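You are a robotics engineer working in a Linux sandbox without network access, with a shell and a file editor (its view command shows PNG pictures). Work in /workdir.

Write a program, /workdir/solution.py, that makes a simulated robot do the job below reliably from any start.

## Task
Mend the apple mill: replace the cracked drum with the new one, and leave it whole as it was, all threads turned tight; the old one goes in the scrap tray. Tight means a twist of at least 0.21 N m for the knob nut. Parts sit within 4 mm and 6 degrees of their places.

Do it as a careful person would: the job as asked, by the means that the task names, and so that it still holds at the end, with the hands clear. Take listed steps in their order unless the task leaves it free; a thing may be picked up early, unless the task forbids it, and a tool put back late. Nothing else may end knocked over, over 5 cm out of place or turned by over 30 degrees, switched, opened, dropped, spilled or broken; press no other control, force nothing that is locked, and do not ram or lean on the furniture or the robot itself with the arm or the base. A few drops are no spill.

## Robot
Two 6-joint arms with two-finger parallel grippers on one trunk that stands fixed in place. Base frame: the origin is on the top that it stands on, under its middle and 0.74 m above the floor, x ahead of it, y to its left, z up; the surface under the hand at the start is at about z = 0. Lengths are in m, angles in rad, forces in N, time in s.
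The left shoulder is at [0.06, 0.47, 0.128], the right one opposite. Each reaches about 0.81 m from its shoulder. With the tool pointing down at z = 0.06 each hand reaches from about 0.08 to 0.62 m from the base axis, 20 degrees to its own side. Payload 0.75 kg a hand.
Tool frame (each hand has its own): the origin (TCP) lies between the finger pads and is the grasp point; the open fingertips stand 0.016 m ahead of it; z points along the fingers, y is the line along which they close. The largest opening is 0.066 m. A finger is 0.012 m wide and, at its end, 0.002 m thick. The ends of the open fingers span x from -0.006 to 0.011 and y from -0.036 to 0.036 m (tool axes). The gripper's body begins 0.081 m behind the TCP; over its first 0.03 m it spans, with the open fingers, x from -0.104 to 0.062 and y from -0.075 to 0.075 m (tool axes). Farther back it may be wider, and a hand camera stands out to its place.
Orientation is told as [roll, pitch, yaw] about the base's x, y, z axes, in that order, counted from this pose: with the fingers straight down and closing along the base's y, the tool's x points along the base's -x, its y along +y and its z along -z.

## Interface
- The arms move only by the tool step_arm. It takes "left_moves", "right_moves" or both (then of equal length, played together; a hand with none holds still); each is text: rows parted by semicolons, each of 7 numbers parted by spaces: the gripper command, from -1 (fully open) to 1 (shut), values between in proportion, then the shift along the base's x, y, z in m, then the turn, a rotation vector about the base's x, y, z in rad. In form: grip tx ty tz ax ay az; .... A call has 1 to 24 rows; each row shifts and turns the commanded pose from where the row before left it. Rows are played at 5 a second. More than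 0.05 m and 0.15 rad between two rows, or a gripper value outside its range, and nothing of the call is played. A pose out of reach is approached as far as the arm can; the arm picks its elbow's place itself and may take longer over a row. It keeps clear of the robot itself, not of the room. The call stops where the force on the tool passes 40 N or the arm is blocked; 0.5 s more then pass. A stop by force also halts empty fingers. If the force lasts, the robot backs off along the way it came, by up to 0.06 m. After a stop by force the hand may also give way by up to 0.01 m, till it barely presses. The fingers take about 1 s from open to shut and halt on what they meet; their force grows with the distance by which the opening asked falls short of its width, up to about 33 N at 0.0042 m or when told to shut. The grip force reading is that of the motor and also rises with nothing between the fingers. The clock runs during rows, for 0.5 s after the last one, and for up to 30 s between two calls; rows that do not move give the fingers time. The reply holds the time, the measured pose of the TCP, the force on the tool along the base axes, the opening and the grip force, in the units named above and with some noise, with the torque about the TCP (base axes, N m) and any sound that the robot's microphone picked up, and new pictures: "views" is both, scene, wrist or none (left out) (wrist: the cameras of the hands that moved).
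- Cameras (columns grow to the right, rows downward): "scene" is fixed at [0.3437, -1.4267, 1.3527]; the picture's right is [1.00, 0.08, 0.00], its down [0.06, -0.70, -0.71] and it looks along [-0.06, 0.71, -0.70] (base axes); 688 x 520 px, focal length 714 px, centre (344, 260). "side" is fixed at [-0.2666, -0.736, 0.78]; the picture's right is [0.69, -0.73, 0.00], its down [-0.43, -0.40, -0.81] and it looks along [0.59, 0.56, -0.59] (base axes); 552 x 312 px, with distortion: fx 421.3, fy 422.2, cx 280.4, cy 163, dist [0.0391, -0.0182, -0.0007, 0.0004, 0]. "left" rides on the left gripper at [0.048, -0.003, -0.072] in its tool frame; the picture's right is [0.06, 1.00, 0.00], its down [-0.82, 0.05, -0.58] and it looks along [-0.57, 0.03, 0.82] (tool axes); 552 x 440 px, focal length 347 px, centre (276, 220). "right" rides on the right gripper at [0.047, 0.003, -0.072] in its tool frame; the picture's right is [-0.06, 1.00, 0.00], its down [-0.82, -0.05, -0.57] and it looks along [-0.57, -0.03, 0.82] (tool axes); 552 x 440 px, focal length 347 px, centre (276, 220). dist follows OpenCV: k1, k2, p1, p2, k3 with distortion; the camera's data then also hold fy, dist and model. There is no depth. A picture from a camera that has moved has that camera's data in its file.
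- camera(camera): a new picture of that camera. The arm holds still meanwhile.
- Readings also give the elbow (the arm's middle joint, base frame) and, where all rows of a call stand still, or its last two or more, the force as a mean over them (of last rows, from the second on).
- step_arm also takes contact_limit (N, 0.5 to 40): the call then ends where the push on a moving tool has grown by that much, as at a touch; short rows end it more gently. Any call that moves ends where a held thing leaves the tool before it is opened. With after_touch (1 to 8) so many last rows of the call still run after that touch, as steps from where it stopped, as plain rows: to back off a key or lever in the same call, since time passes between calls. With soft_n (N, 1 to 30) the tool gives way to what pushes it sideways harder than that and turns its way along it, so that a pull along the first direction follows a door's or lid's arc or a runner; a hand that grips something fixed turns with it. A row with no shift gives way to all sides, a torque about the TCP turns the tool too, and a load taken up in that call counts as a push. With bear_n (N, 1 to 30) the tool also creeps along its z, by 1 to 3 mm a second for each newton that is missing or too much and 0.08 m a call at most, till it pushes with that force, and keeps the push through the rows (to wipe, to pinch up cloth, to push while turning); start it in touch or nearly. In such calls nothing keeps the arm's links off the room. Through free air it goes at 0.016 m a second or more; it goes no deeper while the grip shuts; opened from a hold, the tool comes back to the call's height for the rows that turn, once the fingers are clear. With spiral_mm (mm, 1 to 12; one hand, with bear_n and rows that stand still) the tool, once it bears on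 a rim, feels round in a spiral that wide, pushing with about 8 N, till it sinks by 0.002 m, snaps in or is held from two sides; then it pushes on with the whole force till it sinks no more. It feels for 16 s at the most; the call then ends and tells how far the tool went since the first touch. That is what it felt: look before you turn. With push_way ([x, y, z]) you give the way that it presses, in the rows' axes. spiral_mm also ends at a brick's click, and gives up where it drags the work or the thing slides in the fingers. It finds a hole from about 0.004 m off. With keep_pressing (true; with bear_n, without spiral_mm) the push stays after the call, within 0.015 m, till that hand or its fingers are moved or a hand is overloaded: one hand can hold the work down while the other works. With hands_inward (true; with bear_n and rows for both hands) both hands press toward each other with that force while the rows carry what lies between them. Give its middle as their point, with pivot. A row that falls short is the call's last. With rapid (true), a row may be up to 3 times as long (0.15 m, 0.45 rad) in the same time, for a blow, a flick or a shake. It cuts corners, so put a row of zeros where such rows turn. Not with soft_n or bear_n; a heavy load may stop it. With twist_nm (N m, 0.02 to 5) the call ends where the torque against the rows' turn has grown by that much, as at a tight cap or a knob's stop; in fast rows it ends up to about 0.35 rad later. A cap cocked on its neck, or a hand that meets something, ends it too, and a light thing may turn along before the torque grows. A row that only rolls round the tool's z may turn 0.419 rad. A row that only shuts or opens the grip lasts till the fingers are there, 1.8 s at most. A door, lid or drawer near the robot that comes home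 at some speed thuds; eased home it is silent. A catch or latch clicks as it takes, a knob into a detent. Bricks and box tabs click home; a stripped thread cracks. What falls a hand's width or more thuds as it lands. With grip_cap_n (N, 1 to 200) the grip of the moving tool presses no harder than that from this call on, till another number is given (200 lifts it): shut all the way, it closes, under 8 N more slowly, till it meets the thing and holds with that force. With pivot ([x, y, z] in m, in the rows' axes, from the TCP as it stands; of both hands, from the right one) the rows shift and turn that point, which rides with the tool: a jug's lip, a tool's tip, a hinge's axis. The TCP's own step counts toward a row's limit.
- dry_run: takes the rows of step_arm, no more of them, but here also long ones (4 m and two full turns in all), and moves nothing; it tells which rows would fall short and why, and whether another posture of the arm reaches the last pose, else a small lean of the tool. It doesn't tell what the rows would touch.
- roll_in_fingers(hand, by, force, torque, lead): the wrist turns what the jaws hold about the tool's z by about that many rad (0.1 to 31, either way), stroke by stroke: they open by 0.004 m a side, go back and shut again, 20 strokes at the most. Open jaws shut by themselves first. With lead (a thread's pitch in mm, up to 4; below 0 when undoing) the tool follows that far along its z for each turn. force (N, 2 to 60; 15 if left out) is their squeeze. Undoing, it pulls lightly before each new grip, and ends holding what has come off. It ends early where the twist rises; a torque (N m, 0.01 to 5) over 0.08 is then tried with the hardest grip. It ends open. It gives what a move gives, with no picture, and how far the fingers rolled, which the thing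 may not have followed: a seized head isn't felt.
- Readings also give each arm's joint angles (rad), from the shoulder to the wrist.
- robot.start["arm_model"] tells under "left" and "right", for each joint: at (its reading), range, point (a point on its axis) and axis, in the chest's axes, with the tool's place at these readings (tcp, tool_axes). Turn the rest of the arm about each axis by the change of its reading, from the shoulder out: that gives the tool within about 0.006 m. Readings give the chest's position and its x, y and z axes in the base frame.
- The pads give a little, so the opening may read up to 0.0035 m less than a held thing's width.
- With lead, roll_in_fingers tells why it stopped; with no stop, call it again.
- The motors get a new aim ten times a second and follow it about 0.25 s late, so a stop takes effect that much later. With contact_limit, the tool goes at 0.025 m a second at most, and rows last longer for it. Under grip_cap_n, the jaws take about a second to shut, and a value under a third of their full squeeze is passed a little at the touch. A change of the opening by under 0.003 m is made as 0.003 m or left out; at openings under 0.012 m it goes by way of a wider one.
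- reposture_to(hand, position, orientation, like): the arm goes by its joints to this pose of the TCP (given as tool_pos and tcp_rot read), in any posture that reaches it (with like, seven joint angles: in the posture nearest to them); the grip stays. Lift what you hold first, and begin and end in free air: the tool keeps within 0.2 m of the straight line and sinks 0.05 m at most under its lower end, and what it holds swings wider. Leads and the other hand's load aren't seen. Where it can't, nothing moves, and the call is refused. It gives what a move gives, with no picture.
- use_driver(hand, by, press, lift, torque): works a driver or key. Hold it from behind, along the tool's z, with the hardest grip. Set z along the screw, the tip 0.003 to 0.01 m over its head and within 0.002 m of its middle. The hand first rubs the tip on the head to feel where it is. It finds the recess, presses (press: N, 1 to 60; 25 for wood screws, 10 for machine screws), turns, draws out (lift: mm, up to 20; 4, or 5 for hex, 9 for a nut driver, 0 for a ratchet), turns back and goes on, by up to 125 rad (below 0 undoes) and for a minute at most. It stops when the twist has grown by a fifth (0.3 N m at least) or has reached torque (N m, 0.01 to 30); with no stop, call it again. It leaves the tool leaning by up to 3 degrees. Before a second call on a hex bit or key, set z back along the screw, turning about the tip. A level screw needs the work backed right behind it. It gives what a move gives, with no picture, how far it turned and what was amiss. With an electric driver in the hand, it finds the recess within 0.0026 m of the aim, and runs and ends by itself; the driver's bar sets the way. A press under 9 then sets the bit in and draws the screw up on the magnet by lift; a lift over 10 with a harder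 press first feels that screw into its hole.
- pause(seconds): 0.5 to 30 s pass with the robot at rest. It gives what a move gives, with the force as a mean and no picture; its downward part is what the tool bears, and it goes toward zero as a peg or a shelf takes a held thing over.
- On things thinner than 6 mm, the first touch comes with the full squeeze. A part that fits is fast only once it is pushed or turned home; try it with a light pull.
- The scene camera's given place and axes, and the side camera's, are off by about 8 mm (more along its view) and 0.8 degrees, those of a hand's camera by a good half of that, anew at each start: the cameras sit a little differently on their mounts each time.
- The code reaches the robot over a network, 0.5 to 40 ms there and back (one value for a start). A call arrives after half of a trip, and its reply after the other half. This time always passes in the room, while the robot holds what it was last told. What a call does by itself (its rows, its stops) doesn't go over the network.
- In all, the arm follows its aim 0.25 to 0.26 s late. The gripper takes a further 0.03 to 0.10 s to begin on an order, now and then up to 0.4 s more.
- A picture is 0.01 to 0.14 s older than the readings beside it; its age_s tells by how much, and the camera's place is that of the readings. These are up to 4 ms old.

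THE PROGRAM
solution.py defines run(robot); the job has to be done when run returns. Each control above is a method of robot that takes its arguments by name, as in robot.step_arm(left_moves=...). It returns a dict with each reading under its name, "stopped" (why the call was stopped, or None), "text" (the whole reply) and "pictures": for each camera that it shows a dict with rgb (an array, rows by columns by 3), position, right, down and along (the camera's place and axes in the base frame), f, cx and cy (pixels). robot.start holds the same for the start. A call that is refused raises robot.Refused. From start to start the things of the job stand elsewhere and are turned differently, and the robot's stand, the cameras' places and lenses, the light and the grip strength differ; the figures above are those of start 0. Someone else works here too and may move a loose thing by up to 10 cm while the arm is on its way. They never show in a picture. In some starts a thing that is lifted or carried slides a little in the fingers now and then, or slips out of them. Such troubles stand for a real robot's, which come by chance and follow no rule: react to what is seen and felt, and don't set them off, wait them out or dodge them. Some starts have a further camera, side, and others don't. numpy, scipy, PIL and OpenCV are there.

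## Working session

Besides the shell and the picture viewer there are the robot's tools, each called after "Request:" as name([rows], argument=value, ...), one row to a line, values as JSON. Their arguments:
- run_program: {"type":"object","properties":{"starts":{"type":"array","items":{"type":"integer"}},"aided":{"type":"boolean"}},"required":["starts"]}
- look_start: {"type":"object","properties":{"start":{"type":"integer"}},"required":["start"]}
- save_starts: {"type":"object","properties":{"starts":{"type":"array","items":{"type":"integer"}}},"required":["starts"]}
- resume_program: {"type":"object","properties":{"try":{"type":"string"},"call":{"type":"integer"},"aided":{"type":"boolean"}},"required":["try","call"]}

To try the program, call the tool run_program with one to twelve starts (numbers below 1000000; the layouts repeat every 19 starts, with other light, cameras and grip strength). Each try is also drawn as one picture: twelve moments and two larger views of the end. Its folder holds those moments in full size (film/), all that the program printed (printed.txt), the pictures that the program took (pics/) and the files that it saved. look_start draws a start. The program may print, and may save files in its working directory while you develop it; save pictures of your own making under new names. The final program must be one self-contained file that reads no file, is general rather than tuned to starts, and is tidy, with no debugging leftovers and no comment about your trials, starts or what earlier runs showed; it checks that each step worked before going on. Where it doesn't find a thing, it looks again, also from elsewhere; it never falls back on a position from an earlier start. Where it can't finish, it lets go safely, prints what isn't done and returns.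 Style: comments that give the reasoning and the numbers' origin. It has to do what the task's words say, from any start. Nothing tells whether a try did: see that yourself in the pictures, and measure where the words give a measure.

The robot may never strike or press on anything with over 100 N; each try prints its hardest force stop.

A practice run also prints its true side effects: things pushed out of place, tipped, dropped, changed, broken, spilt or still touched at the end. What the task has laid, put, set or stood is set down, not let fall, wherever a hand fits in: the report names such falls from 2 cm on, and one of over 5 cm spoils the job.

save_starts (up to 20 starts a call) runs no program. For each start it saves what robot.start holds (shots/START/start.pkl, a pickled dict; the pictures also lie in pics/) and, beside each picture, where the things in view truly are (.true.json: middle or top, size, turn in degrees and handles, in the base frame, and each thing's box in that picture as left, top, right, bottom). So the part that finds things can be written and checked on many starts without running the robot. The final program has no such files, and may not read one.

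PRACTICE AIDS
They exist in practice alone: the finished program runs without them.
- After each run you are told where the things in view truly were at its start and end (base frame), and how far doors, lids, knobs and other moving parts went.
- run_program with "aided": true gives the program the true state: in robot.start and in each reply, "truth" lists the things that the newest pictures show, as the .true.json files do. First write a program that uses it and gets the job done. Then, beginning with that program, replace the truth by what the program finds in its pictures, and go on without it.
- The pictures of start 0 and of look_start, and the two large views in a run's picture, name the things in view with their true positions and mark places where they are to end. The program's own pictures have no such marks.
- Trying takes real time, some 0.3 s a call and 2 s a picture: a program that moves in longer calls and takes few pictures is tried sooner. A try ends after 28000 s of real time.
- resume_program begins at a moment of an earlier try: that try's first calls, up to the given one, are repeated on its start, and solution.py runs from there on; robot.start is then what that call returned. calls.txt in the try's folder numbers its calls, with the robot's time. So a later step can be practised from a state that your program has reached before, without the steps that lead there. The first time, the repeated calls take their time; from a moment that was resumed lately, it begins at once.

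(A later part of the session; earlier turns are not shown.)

```bash
cd /workdir && sed -n 1,140p src/e_bench.py
```

```text
# ------------------------------------------------------------------ the bench, and planning on it

HOVER = 50.0    # how far back from a grasp the hand waits to look
# Someone may move a loose thing unseen, so the hands cross the table above the tallest part on it:
# the wheel on its rim.
CROSSING = 120.0
RAKE = 60.0     # how far a part is dragged to get it out of a narrow place
PATIENCE = 60   # troubles after which the job is given up; a search that fails takes minutes and counts for many


@dataclass(eq=False)
class Thing:
    name: str
    kind: Kind
    pose: np.ndarray = None     # in the mill's frame, or while it is held in the tool's; None till found
    place: "Place" = None       # what it sits in; None on the bare table
    places: list = field(default_factory=list)  # that it has been in or on its way to
    holder: Arm = None
    grasp: Grasp = None
    gripped: np.ndarray = None  # its pose in the tool's frame when it was taken, or last slid
    spot: np.ndarray = None     # on the table, where it was last to be set down
    tried: list = field(default_factory=list)   # the grasps that have gone wrong since it last arrived somewhere
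    sure: bool = True           # has a close look told which way round it is?
    lost: bool = False
    faint: bool = False         # was it missed by a look although it was there?
    tight: bool = False

    @property
    def where(self):
        return self.pose if self.holder is None else self.holder.tool @ self.pose

    def place_at(self, where):
        return next((place for place in reversed(self.places) if place.holds(where)), None)


@dataclass(eq=False)
class Place:
    host: Thing                 # None for the bare table
    poses: list                 # that a part may take there, in the host's frame
    length: float = 0.0         # of the way from the part's first touch to such a pose
    way: tuple = (0, 0, -1)     # along which it goes in, in the host's frame
    tip: tuple = None           # the part's point that has to meet a hole or a stud, if any has to
    push: float = 2.0           # how far past the pose it is pushed to be sure that it is home
    turning: bool = True        # has the part to turn as the host turns?
    lean: float = 35.0          # how far the tool may lean there, in degrees
    play: float = 4.0           # how far beside its way a part is still in it
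    costs: list = None          # of the poses, where some are better than others

    @property
    def slid(self):
        """How far the host has slid along the way in.  The drum has play along its axle, and
        what goes on the axle is to end where it was in the mill, wherever the drum is."""
        host = self.host
        return (host.pose - host.place.seat)[:3, 3] @ self.way if host and host.place and not host.holder else 0.0

    @property
    def depth(self):
        return self.length - self.slid

    @property
    def origin(self):
        return SAME if self.host is None else self.host.pose @ pose(np.multiply(self.way, -self.slid))

    @property
    def inward(self):
        return self.origin[:3, :3] @ self.way

    @property
    def seat(self):
        return self.origin @ self.poses[0]

    def holds(self, where):
        """Is a part with this pose in the place, or on its way into it?"""
        off = np.array([(self.origin @ local - where)[:3, 3] for local in self.poses])
        along = off @ self.inward
        return bool(((along > -6) & (along < self.depth) & (np.linalg.norm(np.cross(off, self.inward), axis=1) < self.play)).any())

    def ends(self, tool):
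        """The tool's poses with the part home, and where it first touches."""
        return tool, shifted(tool, -self.depth * self.inward)

    def effort(self, arm, tool):
        return max(map(arm.effort, self.ends(tool))) if -tool[2, 2] > np.cos(self.lean * DEG) else np.inf


TABLE_TOP = Place(None, [], lean=72)


@dataclass
class Move:
    place: Place
    arm: Arm
    grasp: Grasp
    local: np.ndarray   # the part's pose in the place
    twin: np.ndarray    # the turn, of those that change nothing, with which it goes there


class Blocked(Trouble):
    """A part that no hand can get at, and the other one that is in the way, if one is."""

    def __init__(self, thing, by=None):
        super().__init__(f"the {by.name} is in the way to the {thing.name}" if by else f"no hand gets at the {thing.name}")
        self.by = by


def joined(things):
    """One shape made of several things that stand fast together."""
    return Shape(*(solid.moved(thing.pose) for thing in things for solid in thing.kind.shape.solids))


def looking(target, distance, heading, slant, aside=0):
    """The tool's pose from which its camera sees a point, `slant` degrees off straight down, in
    the upper half of the picture, which the fingers leave free, and `aside` degrees off its middle."""
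    view = pose(target) @ turned(Z, heading) @ turned(Y, -slant) @ pose(distance * Z)
    return view @ turned(X, aside) @ turned(Y, 20) @ pose(rotation=DOWN) @ pose((-47.6, 0, 71.7))


def hand_corners(opening):
    return np.vstack([solid.corners for solid in hand_solids(round(opening))])


def lowest_point(arm, tool):
    """The height of the hand or of its load, whichever is lower."""
    load = apply(arm.held.pose, arm.held.kind.shape.corners) if arm.held else np.zeros((0, 3))
    return apply(tool, np.vstack([hand_corners(arm.opening), load]))[:, 2].min()


class Bench:
    """What is known of the things on the table, and how the arms get about among them."""

    def __init__(self, robot):
        self.robot, self.patience = robot, PATIENCE
        self.arms = [Arm(robot, name) for name in ("left", "right")]
        self.trunk = Thing("robot", Kind(ROBOT), SAME)
        self.frame = Thing("mill", Kind(FRAME), SAME)
        self.tray = Thing("scrap tray", Kind(TRAY))
        self.leaflet = Thing("leaflet", Kind(LEAFLET))
        self.stand = Thing("drum stand", Kind(STAND))
```

```bash
cd /workdir && sed -n 140,387p src/e_bench.py
```

```text
        self.stand = Thing("drum stand", Kind(STAND))
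        self.block = Thing("slotted block", Kind(BLOCK))
        self.new_drum = Thing("new drum", NEW_DRUM_KIND)

        def fitted(name, kind, host, where, length, **details):
            place = Place(host, [where], length, **details)
            return Thing(name, kind, place.seat, place, [place])

        # The lengths are from where a stud's top, the axle's end or a wall's edge is first met.
        self.old_drum = fitted("cracked drum", OLD_DRUM_KIND, self.frame, pose(AXLE_Z * Z), 25)
        self.caps = [fitted("bearing cap", CAP_KIND, self.frame, side @ pose((0, STUDS[0][1], AXLE_Z)), STUD_TOP - AXLE_Z,
                            tip=(36, 0, 0)) for side in turns(Z, 180)]
        self.ring = fitted("spacer ring", RING_KIND, self.old_drum, pose(-72.6 * Y), 36,
                           way=Y, tip=(0, 5.85, 0), push=0.5, turning=False)
        self.wheel = fitted("handwheel", WHEEL_KIND, self.old_drum, pose(-91.2 * Y), 21.5, way=Y, tip=(0, 9.8, 0), push=0.5)
        self.hopper = fitted("hopper", HOPPER_KIND, self.frame, pose(118 * Z), STUD_TOP - 118, tip=(0, 0, 0))
        self.nuts = [fitted("knob nut", NUT_KIND, self.frame, pose(stud + 126 * Z), STUD_TOP - 126, tip=(0, 0, 0), lean=5)
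                     for stud in STUDS]
        self.parts = [self.old_drum, *self.caps, self.ring, self.wheel, self.hopper, *self.nuts]
        self.loose = [self.tray, self.leaflet, self.stand, self.block, self.new_drum]
        self.scrap = Place(self.tray, [pose(27.5 * Z) @ side @ pose(17 * Y) @ roll for side in turns(Z, 180) for roll in DRUM_FACES[:4]],
                           21, play=32)
        self.shunned = np.zeros((0, 3))     # spots on the table that did not look bare, or have proved bad

    def bodies(self, but=()):
        return [(thing.kind.shape, thing.where) for thing in (self.trunk, self.frame, *self.parts, *self.loose)
                if thing.pose is not None and thing not in but]

    def in_mill(self, thing):
        return thing is self.frame or bool(thing and thing.place and self.in_mill(thing.place.host))

    # -- room

    def obstacles(self, but=()):
        return np.vstack([apply(where, shape.skin[0]) for shape, where in self.bodies(but)])

    @staticmethod
    def clearance(points, arm, tool, opening, load=None):
        """About how near the hand, its load and the forearm come to the points and to the table."""
        groups = [(hand_solids(round(opening)), hand_corners(opening), tool)]
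        if load:
            groups.append((load.kind.shape.solids, load.kind.shape.corners, tool @ load.pose))
        least = 40.0
        for solids, corners, where in groups:
            local = apply(inv(where), points)
            local = local[((local > corners.min(0) - 30) & (local < corners.max(0) + 30)).all(1)]
            least = min(least, apply(where, corners)[:, 2].min(), *(solid.outside(local).min(initial=40) for solid in solids))
        # The forearm with its motors is about 90 mm thick.
        elbow, wrist = apply(arm.base, arm.links(arm.joints_for(tool) + arm.errors[6:12])[:2])
        high = points[points[:, 2] > min(elbow[2], wrist[2]) - 85] - elbow
        along = np.clip(high @ (wrist - elbow) / FOREARM ** 2, 0, 1)
        return min(least, np.linalg.norm(high - np.outer(along, wrist - elbow), axis=1).min(initial=85) - 45)

    def shun(self, thing, where):
        thing.spot, self.shunned = None, np.vstack([self.shunned, apply(where, thing.kind.shape.skin[0])])

    def free_table(self, thing, rest):
        """A few spots with room round them, near the mill, and for each arm within easy reach."""
        # The wheel needs the space before it to come off and go on.
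        points = np.vstack([self.obstacles([thing]), WHEEL.skin[0] + (0, -130, AXLE_Z), self.shunned])
        spots = apply(self.trunk.pose, np.mgrid[40:521:15, -450:451:15, 0:1].reshape(3, -1).T)

        def cells(at):
            return tuple(np.moveaxis(np.clip(at[..., :2] / 4 + 250.5, 0, 499).astype(int), -1, 0))

        bare = np.ones((500, 500), np.uint8)
        bare[cells(points[points[:, 2] < 330])] = 0
        distance = 4 * cv2.distanceTransform(bare, cv2.DIST_L2, 5)
        ways = [yaw @ rest for yaw in turns(Z, 45)]
        room = np.array([distance[cells(spots[:, None] + apply(way, thing.kind.shape.skin[0][::9]))].min(1) for way in ways]).T
        # The open fingers need 45 mm beside a thing; more makes every grasp possible.
        cost = np.where(room < 25, np.inf, (np.maximum(75 - room, 0) / 15) ** 2) + (spots ** 2).sum(1, keepdims=True) / 200 ** 2
        chosen = set()
        for arm in self.arms:
            span = np.linalg.norm((spots - apply(arm.base, arm.shoulder))[:, :2], axis=1)
            left = cost.min(1) + np.isinf(cost).mean(1) * 2 + (np.maximum(abs(span - 370) - 110, 0) / 30) ** 2
            for _ in range(5):
                best = left.argmin()
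                chosen.update((best, way) for way in np.flatnonzero(np.isfinite(cost[best])))
                left[np.linalg.norm(spots - spots[best], axis=1) < 80] = np.inf
        return replace(TABLE_TOP, poses=[pose(spots[k]) @ ways[way] for k, way in chosen], costs=[cost[k] for k in chosen])

    # -- choosing how to take a thing and where to put it

    def choose(self, thing, place, points, onward=(), gap=0.5):
        """The move into a place that has the least effort and the most room among the points, `gap` at least, and
        after which a move to one of the `onward` places is open, if any are named; None if no arm can do it."""
        origin, host = thing.place or TABLE_TOP, place.origin
        source = thing.where if thing.holder or thing.place else thing.kind.levelled(thing.pose)

        def crowding(arm, grasp, where, at):
            tool = where @ grasp.tool
            room = min(self.clearance(points, arm, arm.within_reach(tool @ pose(-HOVER * Z)), WIDEST),
                       *(self.clearance(points, arm, end, grasp.opening) for end in at.ends(tool)))
            # A part sits in the hand up to 2 mm off the plan, which is not to make that plan fail.
            return np.inf if room < (gap - 2 if thing.holder else gap) else (max(14 - room, 0) / 4) ** 2

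        @cache
        def crowding_at_source(arm, grasp):
            return 0 if thing.holder else crowding(arm, grasp, source, origin)

        @cache
        def leads_on(i):
            there = replace(thing, pose=host @ place.poses[i], place=None, holder=None, tried=[])
            return not onward or any(self.choose(there, better, points) for better in onward)

        if thing.holder:
            holds = [(0, thing.holder, replace(thing.grasp, tool=inv(thing.pose)))]
        else:
            holds = [(origin.effort(arm, source @ grasp.tool) + grasp.cost + 3 * thing.tried.count(grasp), arm, grasp)
                     for arm in self.arms for grasp in thing.kind.grasps if thing.tried.count(grasp) < 2]
        moves = []
        for cost, arm, grasp in (hold for hold in holds if np.isfinite(hold[0])):
            roll, twins = arm.joints_for(source @ grasp.tool)[5], thing.kind.twins
            if place.host is None and place.poses:
                # The table's poses face every way, so the twin with the most upright tool is enough.
                twins = [min(twins, key=lambda twin: round((place.poses[0] @ twin @ grasp.tool)[2, 2], 2))]
            for (i, local), twin in itertools.product(enumerate(place.poses), twins):
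                tool = host @ local @ twin @ grasp.tool
                total = cost + place.effort(arm, tool) + (0 if place.costs is None else place.costs[i])
                if np.isfinite(total):
                    moves.append((total + 0.15 * abs(arm.joints_for(tool)[5] - roll), i, Move(place, arm, grasp, local, twin)))
        # Room takes long to work out, so that is done only for moves that may still be the best.
        least, best = np.inf, None
        for total, i, move in sorted(moves, key=lambda item: item[0]):
            if total < least and (total := total + crowding_at_source(move.arm, move.grasp)) < least:
                total += crowding(move.arm, move.grasp, host @ move.local @ move.twin, place)
                if total < least and leads_on(i):
                    least, best = total, move
        return best

    def plan(self, thing, place):
        """The next move toward a place: straight there if it can be; else to the table for a new grip, as
        nearly upright as can be, and best so that a better move can follow.  A part that
        cannot be made out in the fingers needs a new grip in any case."""
        points = self.obstacles([thing])
        targets = [place] if place.host and not thing.lost else []
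        targets += [self.free_table(thing, rest) for rest in thing.kind.rests]
        for foresight, (k, target) in itertools.product((True, False), enumerate(targets)):
            if move := self.choose(thing, target, points, targets[:k] if foresight else ()):
                return move
        for other in (*self.parts, self.new_drum):
            if not (other is thing or other.place or thing.holder):
                points = self.obstacles([thing, other])
                if any(self.choose(thing, target, points) for target in targets):
                    self.shun(other, other.pose)
                    raise Blocked(thing, other)
        # Last, the soft arm may brush a neighbour, with a few newtons.
        for target in targets:
            if move := self.choose(thing, target, self.obstacles([thing]), gap=-2.5):
                return move
        if thing.holder or thing.tried:
            thing.sure, thing.tried = bool(thing.holder), []
            raise Trouble(f"no arm can take the {thing.name} where it is to go")
        raise Blocked(thing)

    def raking(self, thing):
        """The arm, the pose of its shut fingers and the way with which a part is best dragged out of a narrow
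        place.  The fingertips go behind it, or else press on its top."""
        points, skin = self.obstacles([thing]), apply(thing.pose, thing.kind.shape.skin[0])
        chart, both, options = cKDTree(points[:, :2]), np.vstack([points, skin]), []
        ways = sorted((heading[:3, 0] for heading in turns(Z, 30)),
                      key=lambda way: -sum(chart.query((skin + share * RAKE * way)[:, :2])[0].min() for share in (0.3, 0.6, 1)))
        for rank, way in enumerate(ways[:4]):
            beside = abs(np.cross(skin - skin.mean(0), way)[:, 2])
            back, *tops = (skin[(skin @ toward - 0.3 * beside).argmax()] for toward in (Z / 4 - way, Z - way / 20, Z + way / 20))
            for tip, press in ((back - 6 * way - 6 * Z, 0), *((top - 3 * Z, 8) for top in tops)):
                for arm, heading, lean in itertools.product(self.arms, range(0, 360, 45), range(-50, 51, 25)):
                    tool = above(tip, heading) @ turned(Y, lean) @ pose((-3.6, 0, -15.8))
                    end, hover = shifted(tool, RAKE * way), tool @ pose(-HOVER * Z)
                    if np.isfinite(cost := max(map(arm.effort, (tool, end, hover)))):
                        room = min(self.clearance(both, arm, shifted(tool, press * Z), 0), self.clearance(points, arm, end, 0),
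                                   self.clearance(both, arm, hover, WIDEST))
                        if room > 0:
                            options.append((cost + rank + press + max(4 - room, 0), arm, tool, way))
        if not options:
            raise Trouble(f"no fingertip gets at the {thing.name}")
        return min(options, key=lambda option: option[0])[1:]

    # -- getting there

    def route(self, arm, goal):
        """The lowest clear way up, across and down, as three lists of joint angles; None if there is none."""
        points, start = self.obstacles([arm.held]), arm.tool

        def room(tool):
            return self.clearance(points, arm, tool, arm.opening, arm.held)

        # A fast move keeps 20 mm off everything, but its ends may lie in narrow places.
        ends = [(end, min(room(end), 5) - 2) for end in (start, goal)]

        def clear(path):
            for q in path[::-2]:
                tool = arm.tool_at(q)
                needed = min(least + 0.2 * np.linalg.norm(change_to(tool, end) * (1, 1, 0, 0, 0, 80)) for end, least in ends)
                if not arm.allowed(q) or room(tool) < min(needed, 20):
                    return False
            return True

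        def raised(end, height):
            if height < end[2, 3] + 1:
                return end
            q, roll = arm.joints_for(arm.within_reach(shifted(end, (height - end[2, 3]) * Z))), arm.joints_for(end)[5]
            # The hand keeps its heading on the way only as long as the wrist keeps off its stop.
            return arm.tool_at(np.r_[q[:5], np.clip(roll + wrapped(q[5] - roll), -2.95, 2.95)])

        far = np.linalg.norm((goal - start)[:2, 3]) > 60
        lowest = max(end[2, 3] + far * max(CROSSING - lowest_point(arm, end), 0) for end in (start, goal))
        # The way round the mast draws the arm in, or swings it to one side.
        detours = [np.zeros(6), np.array([0, -0.4, 0.4, 0, 0, 0]), *np.outer((0.3, -0.3, 0.6, -0.6), np.eye(6)[0])]
        for detour, height in itertools.product(detours, np.arange(lowest, max(lowest + 1, 400), 20)):
            up, over = raised(start, height), raised(goal, height)
            first, last = arm.joints_for(up), arm.joints_for(over)
            shares = np.linspace(0, 1, 3 + int(np.linalg.norm((last - first) * (50, 50, 30, 20, 20, 10)) + 100 * abs(detour).max()))
            across = [first + share * (last - first) + detour * np.sqrt(2 * min(share, 1 - share)) for share in shares]
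            down = arm.line(goal, over)
            if clear(across) and clear(down):
                return arm.line(up), across, down
        return None

    def travel(self, arm, goal):
        """Takes a hand to a pose some way off, after the other one has made room."""
        for other in self.arms:
            if other is not arm:
                self.rest(other)
        self.go(arm, goal)

    def go(self, arm, goal):
        legs = self.route(arm, goal)
        if not legs:
            if arm.held:
                # The next plan then takes the part to some other spot on the table, for a new grip.
                arm.held.lost = True
                self.shun(arm.held, goal @ arm.held.pose)
            raise Trouble(f"the {arm.name} arm has no clear way")
        for leg, speed in zip(legs, (10, 18, 12) if arm.held else (16, 27, 16)):
            if abs(np.array(leg) - arm.q).max() > 0.01:
                arm.follow(leg, speed)
        arm.local = SAME
        arm.anchor()

    def aside(self, arm):
        """Out on an arm's own side, higher than anything on the table."""
        return self.trunk.pose @ above((300, arm.side * 500, 330))

    def rest(self, arm):
        if apart(arm.tool, self.aside(arm))[0] > 60:
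            self.go(arm, self.aside(arm))
```

```bash
cd /workdir && cat src/f_watch.py
```

```text
# ------------------------------------------------------------------ finding and following things

# How far a thing is usually off where it should be: in its seat, by the play there; on the
# table, by how it was let go; in the hand (tool axes), by what flat pads leave free.
SEATED = spread(0.5, 0.4)
LYING = spread((2.5, 2.5, 1), (0.4, 0.4, 3))
IN_HAND = spread((1, 0.5, 1), (1, 2, 0.7))
# A part that is truly there has an edge along about two thirds of its outline.  A fit that may
# roam finds chance edges along up to half of it, and so has to be better.
LEAST_MERIT, LEAST_ROAMING_MERIT = 0.42, 0.53


class Lost(Trouble):
    """A thing that is not where it was; it is marked to be searched for."""

    def __init__(self, thing):
        super().__init__(f"the {thing.name} is not where it was")
        thing.lost = True


class Watcher(Bench):
    """Keeps what is known of the things true to the pictures."""

    def sight_mill(self, arm, view, doubted=None):
        """Corrects what the arm believes of itself, and with it the view's camera."""
        firm = [self.frame] + [part for part in (*self.caps, self.hopper) if part is not doubted and self.is_home(part)]
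        seen = locate(view, joined(firm), SAME, 2 * view.doubt_at(SAME), self.bodies(firm))
        if seen.share < 0.5 or seen.count < 25:
            return False
        arm.learn(view, seen)
        view.doubt = carried(seen.cov, SAME, view.camera)
        return True

    def is_home(self, thing):
        """Is it in its seat in the mill, with some of the task's 4 mm and 6 degrees to spare?"""
        if thing.holder or not self.in_mill(thing):
            return False
        seat = thing.place.seat
        shift, twist = change_to(thing.pose, seat).reshape(2, 3)
        axis = seat[:3, :3] @ thing.kind.axis
        if not axis.any():
            return np.linalg.norm(shift) < 3.3 and np.linalg.norm(twist) < 4 * DEG
        return np.linalg.norm(shift) < 3.3 and thing.pose[:3, :3] @ thing.kind.axis @ axis > np.cos(4 * DEG)

    def expected(self, view, thing):
        """Where a thing should show in a view, how far it may be off in the usual way, and how
        much farther after a slide or a push."""
        if thing.holder:
            where = thing.holder.tool @ thing.gripped
            cov = carried(IN_HAND, thing.holder.tool, where)
            more = 15 * cov + spread(2, 1)
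        elif self.is_home(thing):
            # Only its slide along its axis and its roll are kept from the last look.
            seat = thing.place.seat
            axis = seat[:3, :3] @ thing.kind.axis
            where = nudged(seat, (change_to(thing.pose, seat).reshape(2, 3) @ np.outer(axis, axis)).ravel())
            cov, more = SEATED + view.doubt_at(where), spread(4, 3)
        else:
            # The table tells a thing's tilt better than a picture does, unless it lies on something else.
            where = thing.kind.levelled(thing.pose) if thing.kind.ways else flattened(thing.pose)
            tilt = 3 if where is thing.pose else 0.3
            cov, more = LYING + view.doubt_at(where), spread((10, 10, 3), (tilt, tilt, 10))
        axis = where[:3, :3] @ thing.kind.axis
        free = np.kron(np.diag([1.0, 4 * DEG]) ** 2, np.outer(axis, axis))
        return where, cov + free, more + 15 * free

    def follow(self, view, thing, doubting=False):
        """Fits a thing where it should be, and again with room for a slide or a push, which is
        believed only if it fits clearly better.  What is home in the mill stays there, and is
        doubted only on request.  Tells whether the thing was seen."""
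        (where, cov, more), shape, others = self.expected(view, thing), thing.kind.shape, self.bodies([thing])
        spins, home = [SAME] if thing.sure else thing.kind.spins, self.is_home(thing)
        telltale = None if thing.sure else thing.kind.telltale

        def worth(fit):
            return fit.merit + (0.5 * locate(view, telltale, fit.pose, fit.cov, [*others, (shape, fit.pose)]).merit if telltale else 0)

        seen = usual = max((locate(view, shape, where @ spin, cov, others) for spin in spins), key=worth)
        if doubting or not home:
            unusual = locate(view, shape, where if thing.sure else usual.pose, cov + more, others)
            if unusual.merit > max(usual.merit + (0.15 if home else 0.08), LEAST_ROAMING_MERIT):
                seen = unusual
        if seen.merit < LEAST_MERIT:
            return False
        found = min((seen.pose @ twin for twin in thing.kind.twins), key=lambda alike: apart(alike, where)[1])
        thing.pose = inv(thing.holder.tool) @ found if thing.holder else found
        if thing.holder and (seen is not usual or not thing.sure):
            thing.gripped = thing.pose
        thing.sure, thing.lost = True, False
        return True

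    def watch(self, arm, thing):
        """One look for all that a step depends on: the mill, what the hand holds, and the thing
        that it goes to.  What sits in the mill may be too hidden to be seen; a loose thing has to show."""
        view = arm.look()
        if self.in_mill(thing):
            self.sight_mill(arm, view)
        if arm.held and not self.follow(view, arm.held):
            arm.held.lost = True
        if thing not in (None, self.frame) and not self.follow(view, thing) and not (self.is_home(thing) or thing.faint):
            raise Lost(thing)
        return view

    def watch_table(self, arm, spot):
        """Sees that nothing has been moved to where the held part is to stand."""
        view, thing = self.watch(arm, None), arm.held
        reach = np.linalg.norm((apply(spot, thing.kind.shape.corners) - spot[:3, 3])[:, :2], axis=1).max() + 20
        cells = np.mgrid[-reach:reach:3, -reach:reach:3, 0:1].T[0]
        points = (cells + spot[:3, 3] * (1, 1, 0)).reshape(-1, 3)
        pixels = view.project(points)[0]
        strange = (sample(view.looks[OTHER], pixels[None])[0] < 128) & view.shows(pixels) & np.isinf(view.cast(pixels, self.bodies())[0])
        strange = strange.reshape(cells.shape[:2]) & (np.linalg.norm(cells, axis=2) < reach)
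        # A known thing may show a few mm beside its place; the smallest part leaves 15 cells after that is pared off.
        if cv2.erode(np.uint8(strange), None).sum() > 10:
            self.shunned = np.vstack([self.shunned, points[strange.ravel()]])
            raise Stopped(f"something lies where the {thing.name} was to stand")

    def vantages(self, thing, guess, nearest):
        """Poses from which a hand has a good view of a thing at a guessed pose, each from
        another side.  A hand that holds something looks past it."""
        shape, points = thing.kind.shape, self.obstacles([arm.held for arm in self.arms])
        # What has to show is its skin, and its outermost corners whichever way round it lies.
        corners = np.vstack([apply(spin, shape.corners) for spin in thing.kind.spins])
        outermost = corners[(corners @ np.mgrid[-1:2, -1:2, -1:2].reshape(3, -1)).argmax(0)]
        marks = apply(guess, np.vstack([shape.skin[0][::len(shape.skin[0]) // 30], outermost]))
        target, options = (marks.min(0) + marks.max(0)) / 2, []
        for arm, heading, slant in itertools.product(self.arms, range(0, 360, 30), (10, 30, 45)):
            for aside, farther in itertools.product((-24, 24) if arm.held else (0,), (0, 50, 110)):
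                tool = looking(target, nearest + farther, heading, slant, aside)
                if np.isfinite(arm.effort(tool)) and self.clearance(points, arm, tool, arm.opening, arm.held) > 25:
                    camera = tool @ arm.mount
                    eye, (right, down, along) = camera[:3, 3], apply(inv(camera), marks).T
                    # The picture's borders, and the open fingers in its lower corners.
                    cut = (abs(right) > np.where(down > -0.2 * along, 0.27, 0.75) * along) | (down < -0.6 * along)
                    hidden = np.any([cut] + [other.cast(apply(inv(where), eye), (marks - eye) @ where[:3, :3])[0] < 0.98
                                             for other, where in self.bodies([thing, arm.held])], 0)
                    # A view from straight above tells little of a thing's height.
                    cost = arm.effort(tool) + 20 * hidden.mean() + farther / 50 + (slant < 20) + apart(tool, arm.tool)[0] / 300
                    options.append((cost, arm, heading, tool))
                    if not cut.any():
                        break
        used = []
        for _, arm, heading, tool in sorted(options, key=lambda option: option[0]):
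            if all(abs(wrapped(heading - other, 360)) > 50 for other in used) and self.route(arm, tool):
                used.append(heading)
                yield arm, tool

    def sees(self, arm, thing):
        """A look with no trust in where a thing was put."""
        view = arm.look()
        if self.in_mill(thing):
            self.sight_mill(arm, view, thing)
        if not self.follow(view, thing, doubting=True):
            return False
        thing.place = thing.place_at(thing.pose)
        return True

    def inspect(self, thing):
        """A close look, which also tells which way round a thing lies."""
        for arm, tool in itertools.islice(self.vantages(thing, thing.pose, 110 + 1.4 * thing.kind.shape.radius), 2):
            self.travel(arm, tool)
            if self.sees(arm, thing):
                return
        raise Lost(thing)

    @staticmethod
    def best_fit(shape, guesses, views, others, fallen=False):
        """Of some rough poses, the one that comes to fit the views best; None if none fits them.
        Less is known of a fallen part's height and tilt, and less is asked of it, as a close look follows."""
        best, most, level = (None, LEAST_MERIT - 0.05, 7) if fallen else (None, LEAST_MERIT, 3)
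        for where in guesses:
            # A guess is good to a few cells of the chart that it was taken from.
            cov, seen = spread([max(shape.radius / 12, 5)] * 2 + [level], (level, level, 7)), []
            # Each view starts from what the one before it found, so they have to agree.
            for view in sorted(views, key=lambda view: -len(Outline(view, shape, where, others).points))[:3]:
                seen.append(locate(view, shape, where, cov + view.doubt_at(where), others))
                if seen[-1].merit > LEAST_MERIT:
                    where, cov = seen[-1].pose, seen[-1].cov + view.doubt_at(where) + SEATED
            merit = np.average([fit.merit for fit in seen], weights=[fit.count / max(fit.share, 0.01) + 1 for fit in seen])
            if merit > most and not is_buried(shape, where, others):
                best, most = where, merit
        return best

    def find(self, thing, views, middle, radius, below=()):
        """Looks for a thing on the table within `radius` of `middle`.  One that may have fallen is
        also looked for at the poses `below` its last one, and lying any way up."""
        shape, others = thing.kind.shape, self.bodies([thing])
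        guesses = likely_poses(views, shape, thing.kind.rests, middle, radius, others, 6)
        if below:
            guesses += below + tumbled_poses(views, shape, middle, radius, others, 6)
        found = self.best_fit(shape, guesses, views, others, bool(below))
        if found is None:
            return False
        if thing.pose is not None:
            found = min((found @ alike for alike in thing.kind.alikes), key=lambda where: apart(where, thing.pose)[1])
        thing.pose = found if thing.kind.ways else flattened(found)
        thing.place, thing.sure, thing.lost = thing.place_at(found), False, False
        return True

    def search(self, thing):
        """Looks for a thing that was moved or has fallen: round its last place first, from side
        after side, and then all over the table."""
        last, place, views = thing.pose, thing.place, []

        def turns_up(*region):
            if self.find(thing, views, *region):
                with suppress(Lost):
                    self.inspect(thing)
            if thing.sure:
                thing.faint = apart(thing.pose, last)[0] < 8
            else:
                thing.pose, thing.place, thing.lost = last, place, True
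            return thing.sure

        # What fell may have stayed on anything below where it was.
        thing.sure, height = False, apply(last, thing.kind.shape.corners)[:, 2].min()
        below = [shifted(last, -fall * Z) for fall in np.arange(0, max(height - 5, 1), 10)]
        for arm, tool in self.vantages(thing, below[len(below) // 2], 280 + thing.kind.shape.radius):
            self.travel(arm, tool)
            views.append(arm.look())
            if len(views) > 1 and turns_up(last[:3, 3] * (1, 1, 0), 170, below):
                return
        views += [view for arm in self.arms for turn_by in (0, 50) for view in self.sweep(arm, turn_by)]
        if not turns_up(apply(self.trunk.pose, 300 * X), 500):
            self.patience -= PATIENCE // 4
            raise Trouble(f"the {thing.name} is nowhere to be seen")

    def make_sure(self, thing):
        """Learns where a thing is: by a close look, and if that misses it by a search."""
        if not thing.lost:
            with suppress(Lost):
                return self.inspect(thing)
        if thing.place and not self.in_mill(thing):
            # It has most likely gone along with what it sits in.
            self.make_sure(thing.place.host)
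        self.search(thing)

    def near_hands(self):
        """The low loose things that a push of 10 cm could have brought into a hand's way."""
        return [thing for thing in (*self.parts, self.new_drum, self.block, self.stand)
                if not (thing.holder or thing.place or thing.pose is None)
                and any(np.linalg.norm((thing.pose - arm.tool)[:2, 3]) < 170 + thing.kind.shape.radius for arm in self.arms)]

    # -- the first look round

    def find_mill(self):
        """Puts the robot roughly into the mill's frame, by the fixed cameras; if they fail, again
        with the arms out of their way, and last by the hands' own."""
        mill, robot = joined([self.frame, *self.parts]), [(ROBOT, SAME)]
        pictures = {name: picture for name, picture in self.robot.start["pictures"].items() if name in ("scene", "side")}
        for attempt in range(3):
            views = [View(picture, View(picture).table_tint()) for picture in pictures.values()]
            if attempt == 2:
                views = [view for arm in self.arms for view in self.sweep(arm, 0)]
            guesses = likely_poses(views, mill, [SAME], (300, 0), 450, robot, 6)
            found = self.best_fit(mill, [guess @ side for guess in guesses for side in turns(Z, 90)], views, robot)
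            if found is not None:
                self.trunk.pose = inv(flattened(found))
                return
            for arm in self.arms:
                arm.slide(self.aside(arm), 25)
            pictures = {name: self.robot.camera(camera=name)["pictures"][name] for name in pictures}
        raise Trouble("the mill is nowhere to be seen")

    def glance(self, arm, target, distance, heading, slant):
        """A view from high up, with the heading counted in the robot's frame."""
        self.travel(arm, arm.within_reach(looking(target, distance, heading + yaw_of(self.trunk.pose) / DEG, slant)))
        view = arm.look()
        arm.tint = arm.tint + 0.3 * view.table_tint(self.trunk.pose)
        return view

    def calibrate(self, arm):
        """Views of the mill from several sides, till three in a row agree."""
        arm.begin(self.trunk.pose)
        views, agreed = [], 0
        for heading, slant in ((90, 25), (45, 30), (130, 30), (70, 12), (110, 35), (20, 25), (150, 15), (90, 35)):
            views.append(self.glance(arm, 70 * Z, 390, -arm.side * heading, slant))
            arm.seat_camera()
            arm.place_camera(views[-1])
            agreed = agreed + 1 if self.sight_mill(arm, views[-1]) else 0
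            if agreed == 3:
                return views
            if not agreed:
                arm.begin(self.trunk.pose)
        raise Trouble(f"the {arm.name} hand's camera does not make out the mill")

    def sweep(self, arm, turn_by):
        """Views that together cover an arm's half of the table."""
        return [self.glance(arm, apply(self.trunk.pose, (x, arm.side * y, 0)), 470, arm.side * (heading + turn_by), slant)
                for x, y, heading, slant in ((470, 260, 0, 30), (300, 260, 0, 15), (110, 200, -150, 25))]

    def survey(self):
        self.find_mill()
        for arm in self.arms:
            arm.begin(self.trunk.pose)
            arm.anchor()
        for _ in range(2):
            views = {arm: self.calibrate(arm) + self.sweep(arm, 0) for arm in self.arms}
            # But for its wheel, which an arm may have hidden so far, the mill is the same from both ends.
            if any(locate(view, WHEEL, *self.expected(view, self.wheel)[:2], self.bodies([self.wheel])).merit > LEAST_MERIT
                   for view in sum(views.values(), [])):
                break
            self.trunk.pose = turned(Z, 180) @ self.trunk.pose
        else:
            raise Trouble("the mill's handwheel is nowhere to be seen")
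        # By now both shoulders are known to a few mm, and the trunk stands between them.
        left, right = (apply(arm.base, arm.shoulder) for arm in self.arms)
        facing = turned(Z, np.arctan2(right[0] - left[0], left[1] - right[1]) / DEG)
        self.trunk.pose = pose((left + right) / 2 * (1, 1, 0)) @ facing @ pose(-self.arms[0].shoulder * X)
        for turn_by in (50, None):
            for arm in self.arms:
                for view in views[arm]:
                    arm.place_camera(view)
            for thing in self.loose:
                if thing.pose is None:
                    self.find(thing, sum(views.values(), []), apply(self.trunk.pose, 300 * X), 500)
            if turn_by is None or all(thing.pose is not None for thing in self.loose):
                break
            for arm in self.arms:
                views[arm] += self.sweep(arm, turn_by)
        for thing in (self.tray, self.new_drum):
            if thing.pose is None:
                raise Trouble(f"the {thing.name} is nowhere to be seen")
```

```bash
cd /workdir && ls runs | tail -30 && cat harness.py | head -150 && cat exp17.py && cat ends.py && cat lg.sh
```

```text
048_start78
049_start69
049_start72
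049_start73
049_start74
050_start73
051_start72
055_start72
055_start73
055_start74
055_start78
055_start80
055_start81
055_start82
055_start83
055_start84
055_start85
056_start74
057_start85
058_start82
059_start60
059_start61
060_start62
060_start63
060_start64
060_start65
060_start66
060_start67
060_start68
060_start79


# ---- dev harness (never part of the final file)
import pickle, base64, zlib, time, io, traceback
np.set_printoptions(precision=1, suppress=True, linewidth=220)
class Proxy:
    def __init__(s, robot, n=0): s._r, s.n, s.start, s.Refused, s.log, s.truth, s.t = robot, n, robot.start, robot.Refused, [], {}, 0; s.note(robot.start)
    def note(s, r):
        if r.get('truth'):
            for k in {t['name'] for t in r['truth']}: s.truth[k] = [t for t in r['truth'] if t['name'] == k]
            s.fresh = r['truth']
        s.last = r; s.t = r.get('t', s.t)
    def __getattr__(s, k):
        f = getattr(s._r, k)
        def g(**a):
            s.n += 1
            r = f(**a); s.note(r)
            odd = [l for l in r['text'].split('\n') if l and not l.startswith(('t:', 'left_', 'right_', 'chest', 'truth', 'stops so far')) and 'joints allow' not in l]
            if k != 'camera' and (odd or r['stopped']): say('   !!', k, r['stopped'], ' | '.join(odd)[:400])
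            return r
        return g
RB = [None]; LOG = []
def say(*a): LOG.append('%d ' % RB[0].n + ' '.join(map(str, a))); open('log.txt', 'a').write(LOG[-1] + '\n')
_print = print
def print(*a): say('PRINT', *a); _print(RB[0].n, *a)
class _P(pickle.Pickler):
    def persistent_id(s, o):
        if isinstance(o, Proxy): return 'robot'
        if isinstance(o, (Shape, Kind)) or o is SAME:
            for k, v in globals().items():
                if v is o: return 'g:' + k
        if isinstance(o, type) and globals().get(o.__name__) is o and o.__module__ == Arm.__module__: return 'g:' + o.__name__
        if isinstance(o, dict) and 'pictures' in o: return 'start'
        if isinstance(o, View): return 'none'
def checkpoint(name, state):
    b = io.BytesIO(); _P(b).dump(state); open(f'ck_{name}_{RB[0].n}.pkl', 'wb').write(b.getvalue()); say('CHECKPOINT', name)
def restore(robot):
    class U(pickle.Unpickler):
        def persistent_load(s, k): return robot if k == 'robot' else robot.start if k == 'start' else None if k == 'none' else globals()[k[2:]]
    robot.n = STATE_N
    return U(io.BytesIO(zlib.decompress(base64.b64decode(STATE)))).load()
def d6(c): return np.r_[c[:3], c[3:] / DEG]
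def f1(v): return '[' + ' '.join('%.1f' % x for x in np.ravel(v)) + ']'
def p6(t): return f1(np.r_[t[:3, 3], Rotation.from_matrix(t[:3, :3]).as_euler('xyz') / DEG])
M = [None]
def truth_of(thing, near):
    """true centre in the mill frame (aided runs)"""
    name = {'hopper': 'wooden hopper'}.get(thing.name, thing.name)
    ts = [t for t in getattr(RB[0], 'fresh', []) if t['name'] == name and 'centre' in t]
    if not ts or M[0] is None: return ''
    c = apply(near, thing.kind.shape.middle); t = min(ts, key=lambda t: np.linalg.norm(np.array(t['centre']) * 1000 - M[0] - c))
    return 'err %s y%s t%s' % (f1(c - np.array(t['centre']) * 1000 + M[0]), t['yaw'], t.get('tilt'))
def wrap(cls, name, before=None, after=None):
    f = getattr(cls, name)
    def g(self, *a, **k):
        st = before(self, *a, **k) if before else None
        r = f(self, *a, **k)
        if after: after(self, r, st, *a, **k)
        return r
    setattr(cls, name, g)
CUR = {}; FITS = []
def flush_view():
    if CUR: pickle.dump(dict(CUR, camera=CUR['view'].camera, doubt=CUR['view'].doubt, view=None), open('view_%04d_%s.pkl' % (CUR['n'], CUR['arm']), 'wb'))
def _looked(arm, view, st):
    CUR.clear(); CUR.update(view=view, n=RB[0].n, png=cv2.imencode('.png', view.rgb)[1], f=view.f, centre=view.centre, blind=np.packbits(view.blind), tint=arm.tint, arm=arm.name, tool=arm.tool, opening=arm.opening, q=arm.q, marks=[], fits=[], truth=RB[0].last.get('truth'), m=M[0]); flush_view()
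wrap(Arm, 'look', after=_looked)
_locate = locate
def locate(view, shape, where, cov, others=(), tries=3):
    s = _locate(view, shape, where, cov, others, tries); FITS.append((s, where, cov, shape, others)); return s
def shape_name(shape): return next((k for k, v in globals().items() if v is shape), None)
def note_fit(view, fit, pose_now):
    s, where, cov, shape, others = fit
    if CUR.get('view') is view:
        CUR['marks'].append(Outline(view, shape, pose_now, others, gap=6).pixels)
        CUR['fits'].append(dict(shape=shape_name(shape), where=where, cov=cov, pose=pose_now, merit=s.merit, others=[(shape_name(o), w) for o, w in others])); flush_view()
def _milled(b, r, st, arm, view, *a):
    s = FITS[-1][0]; say('  mill', arm.name[0], 'ok' if r else 'NO', '%.2f/%d' % (s.share, s.count), 'jump', f1(d6(change_to(arm.tool, st)))); note_fit(view, FITS[-1], SAME if r else s.pose); FITS.clear()
wrap(Watcher, 'sight_mill', lambda b, arm, view, *a: arm.tool, _milled)
def _followed(b, r, st, view, thing, doubting=False):
    before, n = st; us = FITS[:n]; u = max(us, key=lambda f: f[0].merit); w = FITS[-1][0]
    ref = thing.holder.tool[:3, :3] if thing.holder else np.eye(3); c = change_to(thing.where, before).reshape(2, 3) @ ref
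    say('  %s %s' % ('held' if thing.holder else 'see', thing.name), 'ok' if r else 'NO', '%.2f/%d %.2f' % (u[0].merit, u[0].count, w.merit if len(FITS) > n else 0), 'WIDE' if len(FITS) > n and w.merit > u[0].merit + .08 else '', 'd', f1(d6(c.ravel())), truth_of(thing, thing.where), ' '.join('%.2f' % f[0].merit for f in us) if n > 1 else '')
    note_fit(view, u, thing.where if r else u[0].pose); FITS.clear()
wrap(Watcher, 'follow', lambda b, view, thing, *a, **k: (FITS.clear(), (thing.where, 1 if thing.sure else len(thing.kind.spins)))[1], _followed)
def _fitted(shape, r, st, *a):
    say('  find', shape_name(shape), None if r is None else p6(r), ' '.join('%.2f' % f[0].merit for f in FITS)); FITS.clear()
wrap(Watcher, 'best_fit', lambda *a: FITS.clear(), _fitted); Watcher.best_fit = staticmethod(Watcher.best_fit)
def _chose(b, r, st, thing, place, *a, **k):
    place = r.place
    arm = r.arm; g = place.origin @ r.local @ r.twin @ r.grasp.tool; s = thing.where @ r.grasp.tool
    say(' choose', thing.name, '->', place.host.name if place.host else 'table', arm.name, 'from', p6(s), 'e%.1f' % arm.effort(s), 'to', p6(g), 'e%.1f' % arm.effort(g), '%.1fs' % (time.process_time() - st))
wrap(Bench, 'plan', lambda *a, **k: time.process_time(), _chose)
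for _n in ('inspect', 'search'): wrap(Watcher, _n, lambda b, thing, _n=_n: say(' ' + _n, thing.name))
wrap(Bench, 'go', after=lambda b, r, st, arm, goal, *a, **k: say('  went', arm.name[0], p6(goal), 'miss', f1(d6(change_to(arm.tool, goal)))))
def begin(robot):
    robot = RB[0] = Proxy(robot)
    h = robot.truth.get('wooden hopper')
    if h and not STATE: M[0] = np.array(h[0]['centre']) * 1000 * [1, 1, 0]
    return robot
wrap(Mechanic,'close_on',after=lambda arm,r,st,thing,*a:say('  closed %.1f'%arm.opening,'F %.0f'%arm.squeeze)); Mechanic.close_on=staticmethod(Mechanic.close_on)
wrap(Arm,'slide',after=lambda arm,r,st,goal,speed=6,free=True:None if free else say('  push miss',f1(d6(change_to(arm.tool,goal))),'F',f1(arm.force)))
wrap(Mechanic,'roll',after=lambda arm,r,st,angle,*a,**k:say('  roll %.3f'%angle,'tq %.2f lag %.3f z %.1f open %.1f'%(arm.torque[2],arm.aim[5]-arm.q[5],arm.tool[2,3],arm.opening),f1(arm.force)) if arm.grip>0 else None); Mechanic.roll=staticmethod(Mechanic.roll)
import os
START=int(os.getcwd().split('start')[-1].split('_')[0]) if 'start' in os.getcwd() else -1
DROP=[]; DROPS={}
def _drop(b,r,st,arm):
    """practice only: lets the part fall as a slip would"""
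    if DROP and arm.held:
        h=DROP.pop(0); say('FORCED DROP',arm.held.name,h); t=arm.held; h,tilt=h if isinstance(h,tuple) else (h,0)
        arm.slide(arm.within_reach(shifted(arm.tool,h*Z)@turned(X,tilt)),6); arm.held=None; arm.open_to(arm.opening+6)
        arm.slide(arm.within_reach(shifted(arm.tool,12*Z)),6); arm.held=t; arm.open_to(0)
wrap(Mechanic,'withdraw',after=_drop)
SLIP=[]; SLIPS={}; _go=Bench.go
def _slipgo(b,arm,goal):
    """practice only: lets the part fall somewhere on its way"""
    if SLIP and arm.held and (legs:=b.route(arm,goal)):
        s=SLIP.pop(0); path=sum(map(list,legs),[]); P=np.array([arm.tool_at(q)[:3,3] for q in [arm.q]+path]); d=np.cumsum(np.linalg.norm(np.diff(P,axis=0),axis=1))
        cut=[q for q,x in zip(path,d) if x<=s]
        if cut: arm.follow(cut,14)
        t=arm.held; say('FORCED DROP',t.name,'%.0f'%s,p6(t.where)); arm.held=None; arm.open_to(arm.opening+7); arm.play([arm.aim]*3); arm.held=t; arm.open_to(0)
    _go(b,arm,goal)
Bench.go=_slipgo
SAID=[]
def print(*a):
    say('PRINT', *a); SAID.append(a)
    if not str(a[0]).startswith('Trying'): _print(RB[0].n, *a)
    elif SAID[-4:]==[a]*4 and 'slipped' not in a[0]: SAID.clear(); raise Trouble('4x '+a[0])
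def job(robot, trick=None):
    """the job with checkpoints; trick(b, k, steps) may return True to end"""
    import resource
    robot=begin(robot); t0=time.process_time(); k=-1; bad=[]
    try:
        if STATE: b,M[0],k0,steps=restore(robot)
        else: b=Mechanic(robot); steps=b.steps()+[(b.old_drum,b.scrap)]; b.survey(); k0=0
        for k,(part,place) in enumerate(steps):
            if k<k0: continue
            checkpoint('s%02d'%k,(b,M[0],k,steps)); say('STEP',k,part.name,'t',robot.t,'rss',resource.getrusage(0).ru_maxrss//1024)
            if trick and trick(b,k,steps): break
            if k==16: part.sure=False
            DROP[:]=DROPS.get(k,[]); SLIP[:]=SLIPS.get(k,[])
            if part in bad: continue
            try: b.bring(part,place)
            except Trouble as e:
                if not (DROPS or SLIPS): raise
                print('STEPFAIL',k,e); bad.append(part); b.stand_clear()
        b.stand_clear()
        print('DONE t',robot.t,'cpu %.0f'%(time.process_time()-t0))
    except Exception as e: say('FAILED step',k,traceback.format_exc()[-1500:]); _print('FAILED',k,repr(e)); isinstance(e,Trouble) and b.stand_clear()
def run(robot): job(robot)
import sys,glob,cv2,numpy as np
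ims=[]
for r in sys.argv[1:]:
    im=cv2.imread(sorted(glob.glob(f'runs/{r}/film/*.png'))[-1]); im=cv2.resize(im,(688,520)); cv2.putText(im,r,(5,20),0,.7,(0,255,0),2); ims.append(im)
ims+=[0*ims[0]]*(-len(ims)%3)
cv2.imwrite('v/b.png',np.vstack([np.hstack(ims[i:i+3]) for i in range(0,len(ims),3)]))
#!/bin/sh
# lg.sh RUN_start FROM TO [grep-v pattern] : short log between two call numbers
awk -v a=$2 -v b=$3 '$1>=a && $1<=b' runs/$1/log.txt | grep -v "${4:-went\|mill [lr] ok\|CHECKP\|roll }" | sed -E 's/( [01]\.[0-9][0-9]){6,}.*/ …/; s/; the commanded.*//; s/ +/ /g; s/bearing |spacer |knob |hand//g' | uniq | cut -c1-170
```

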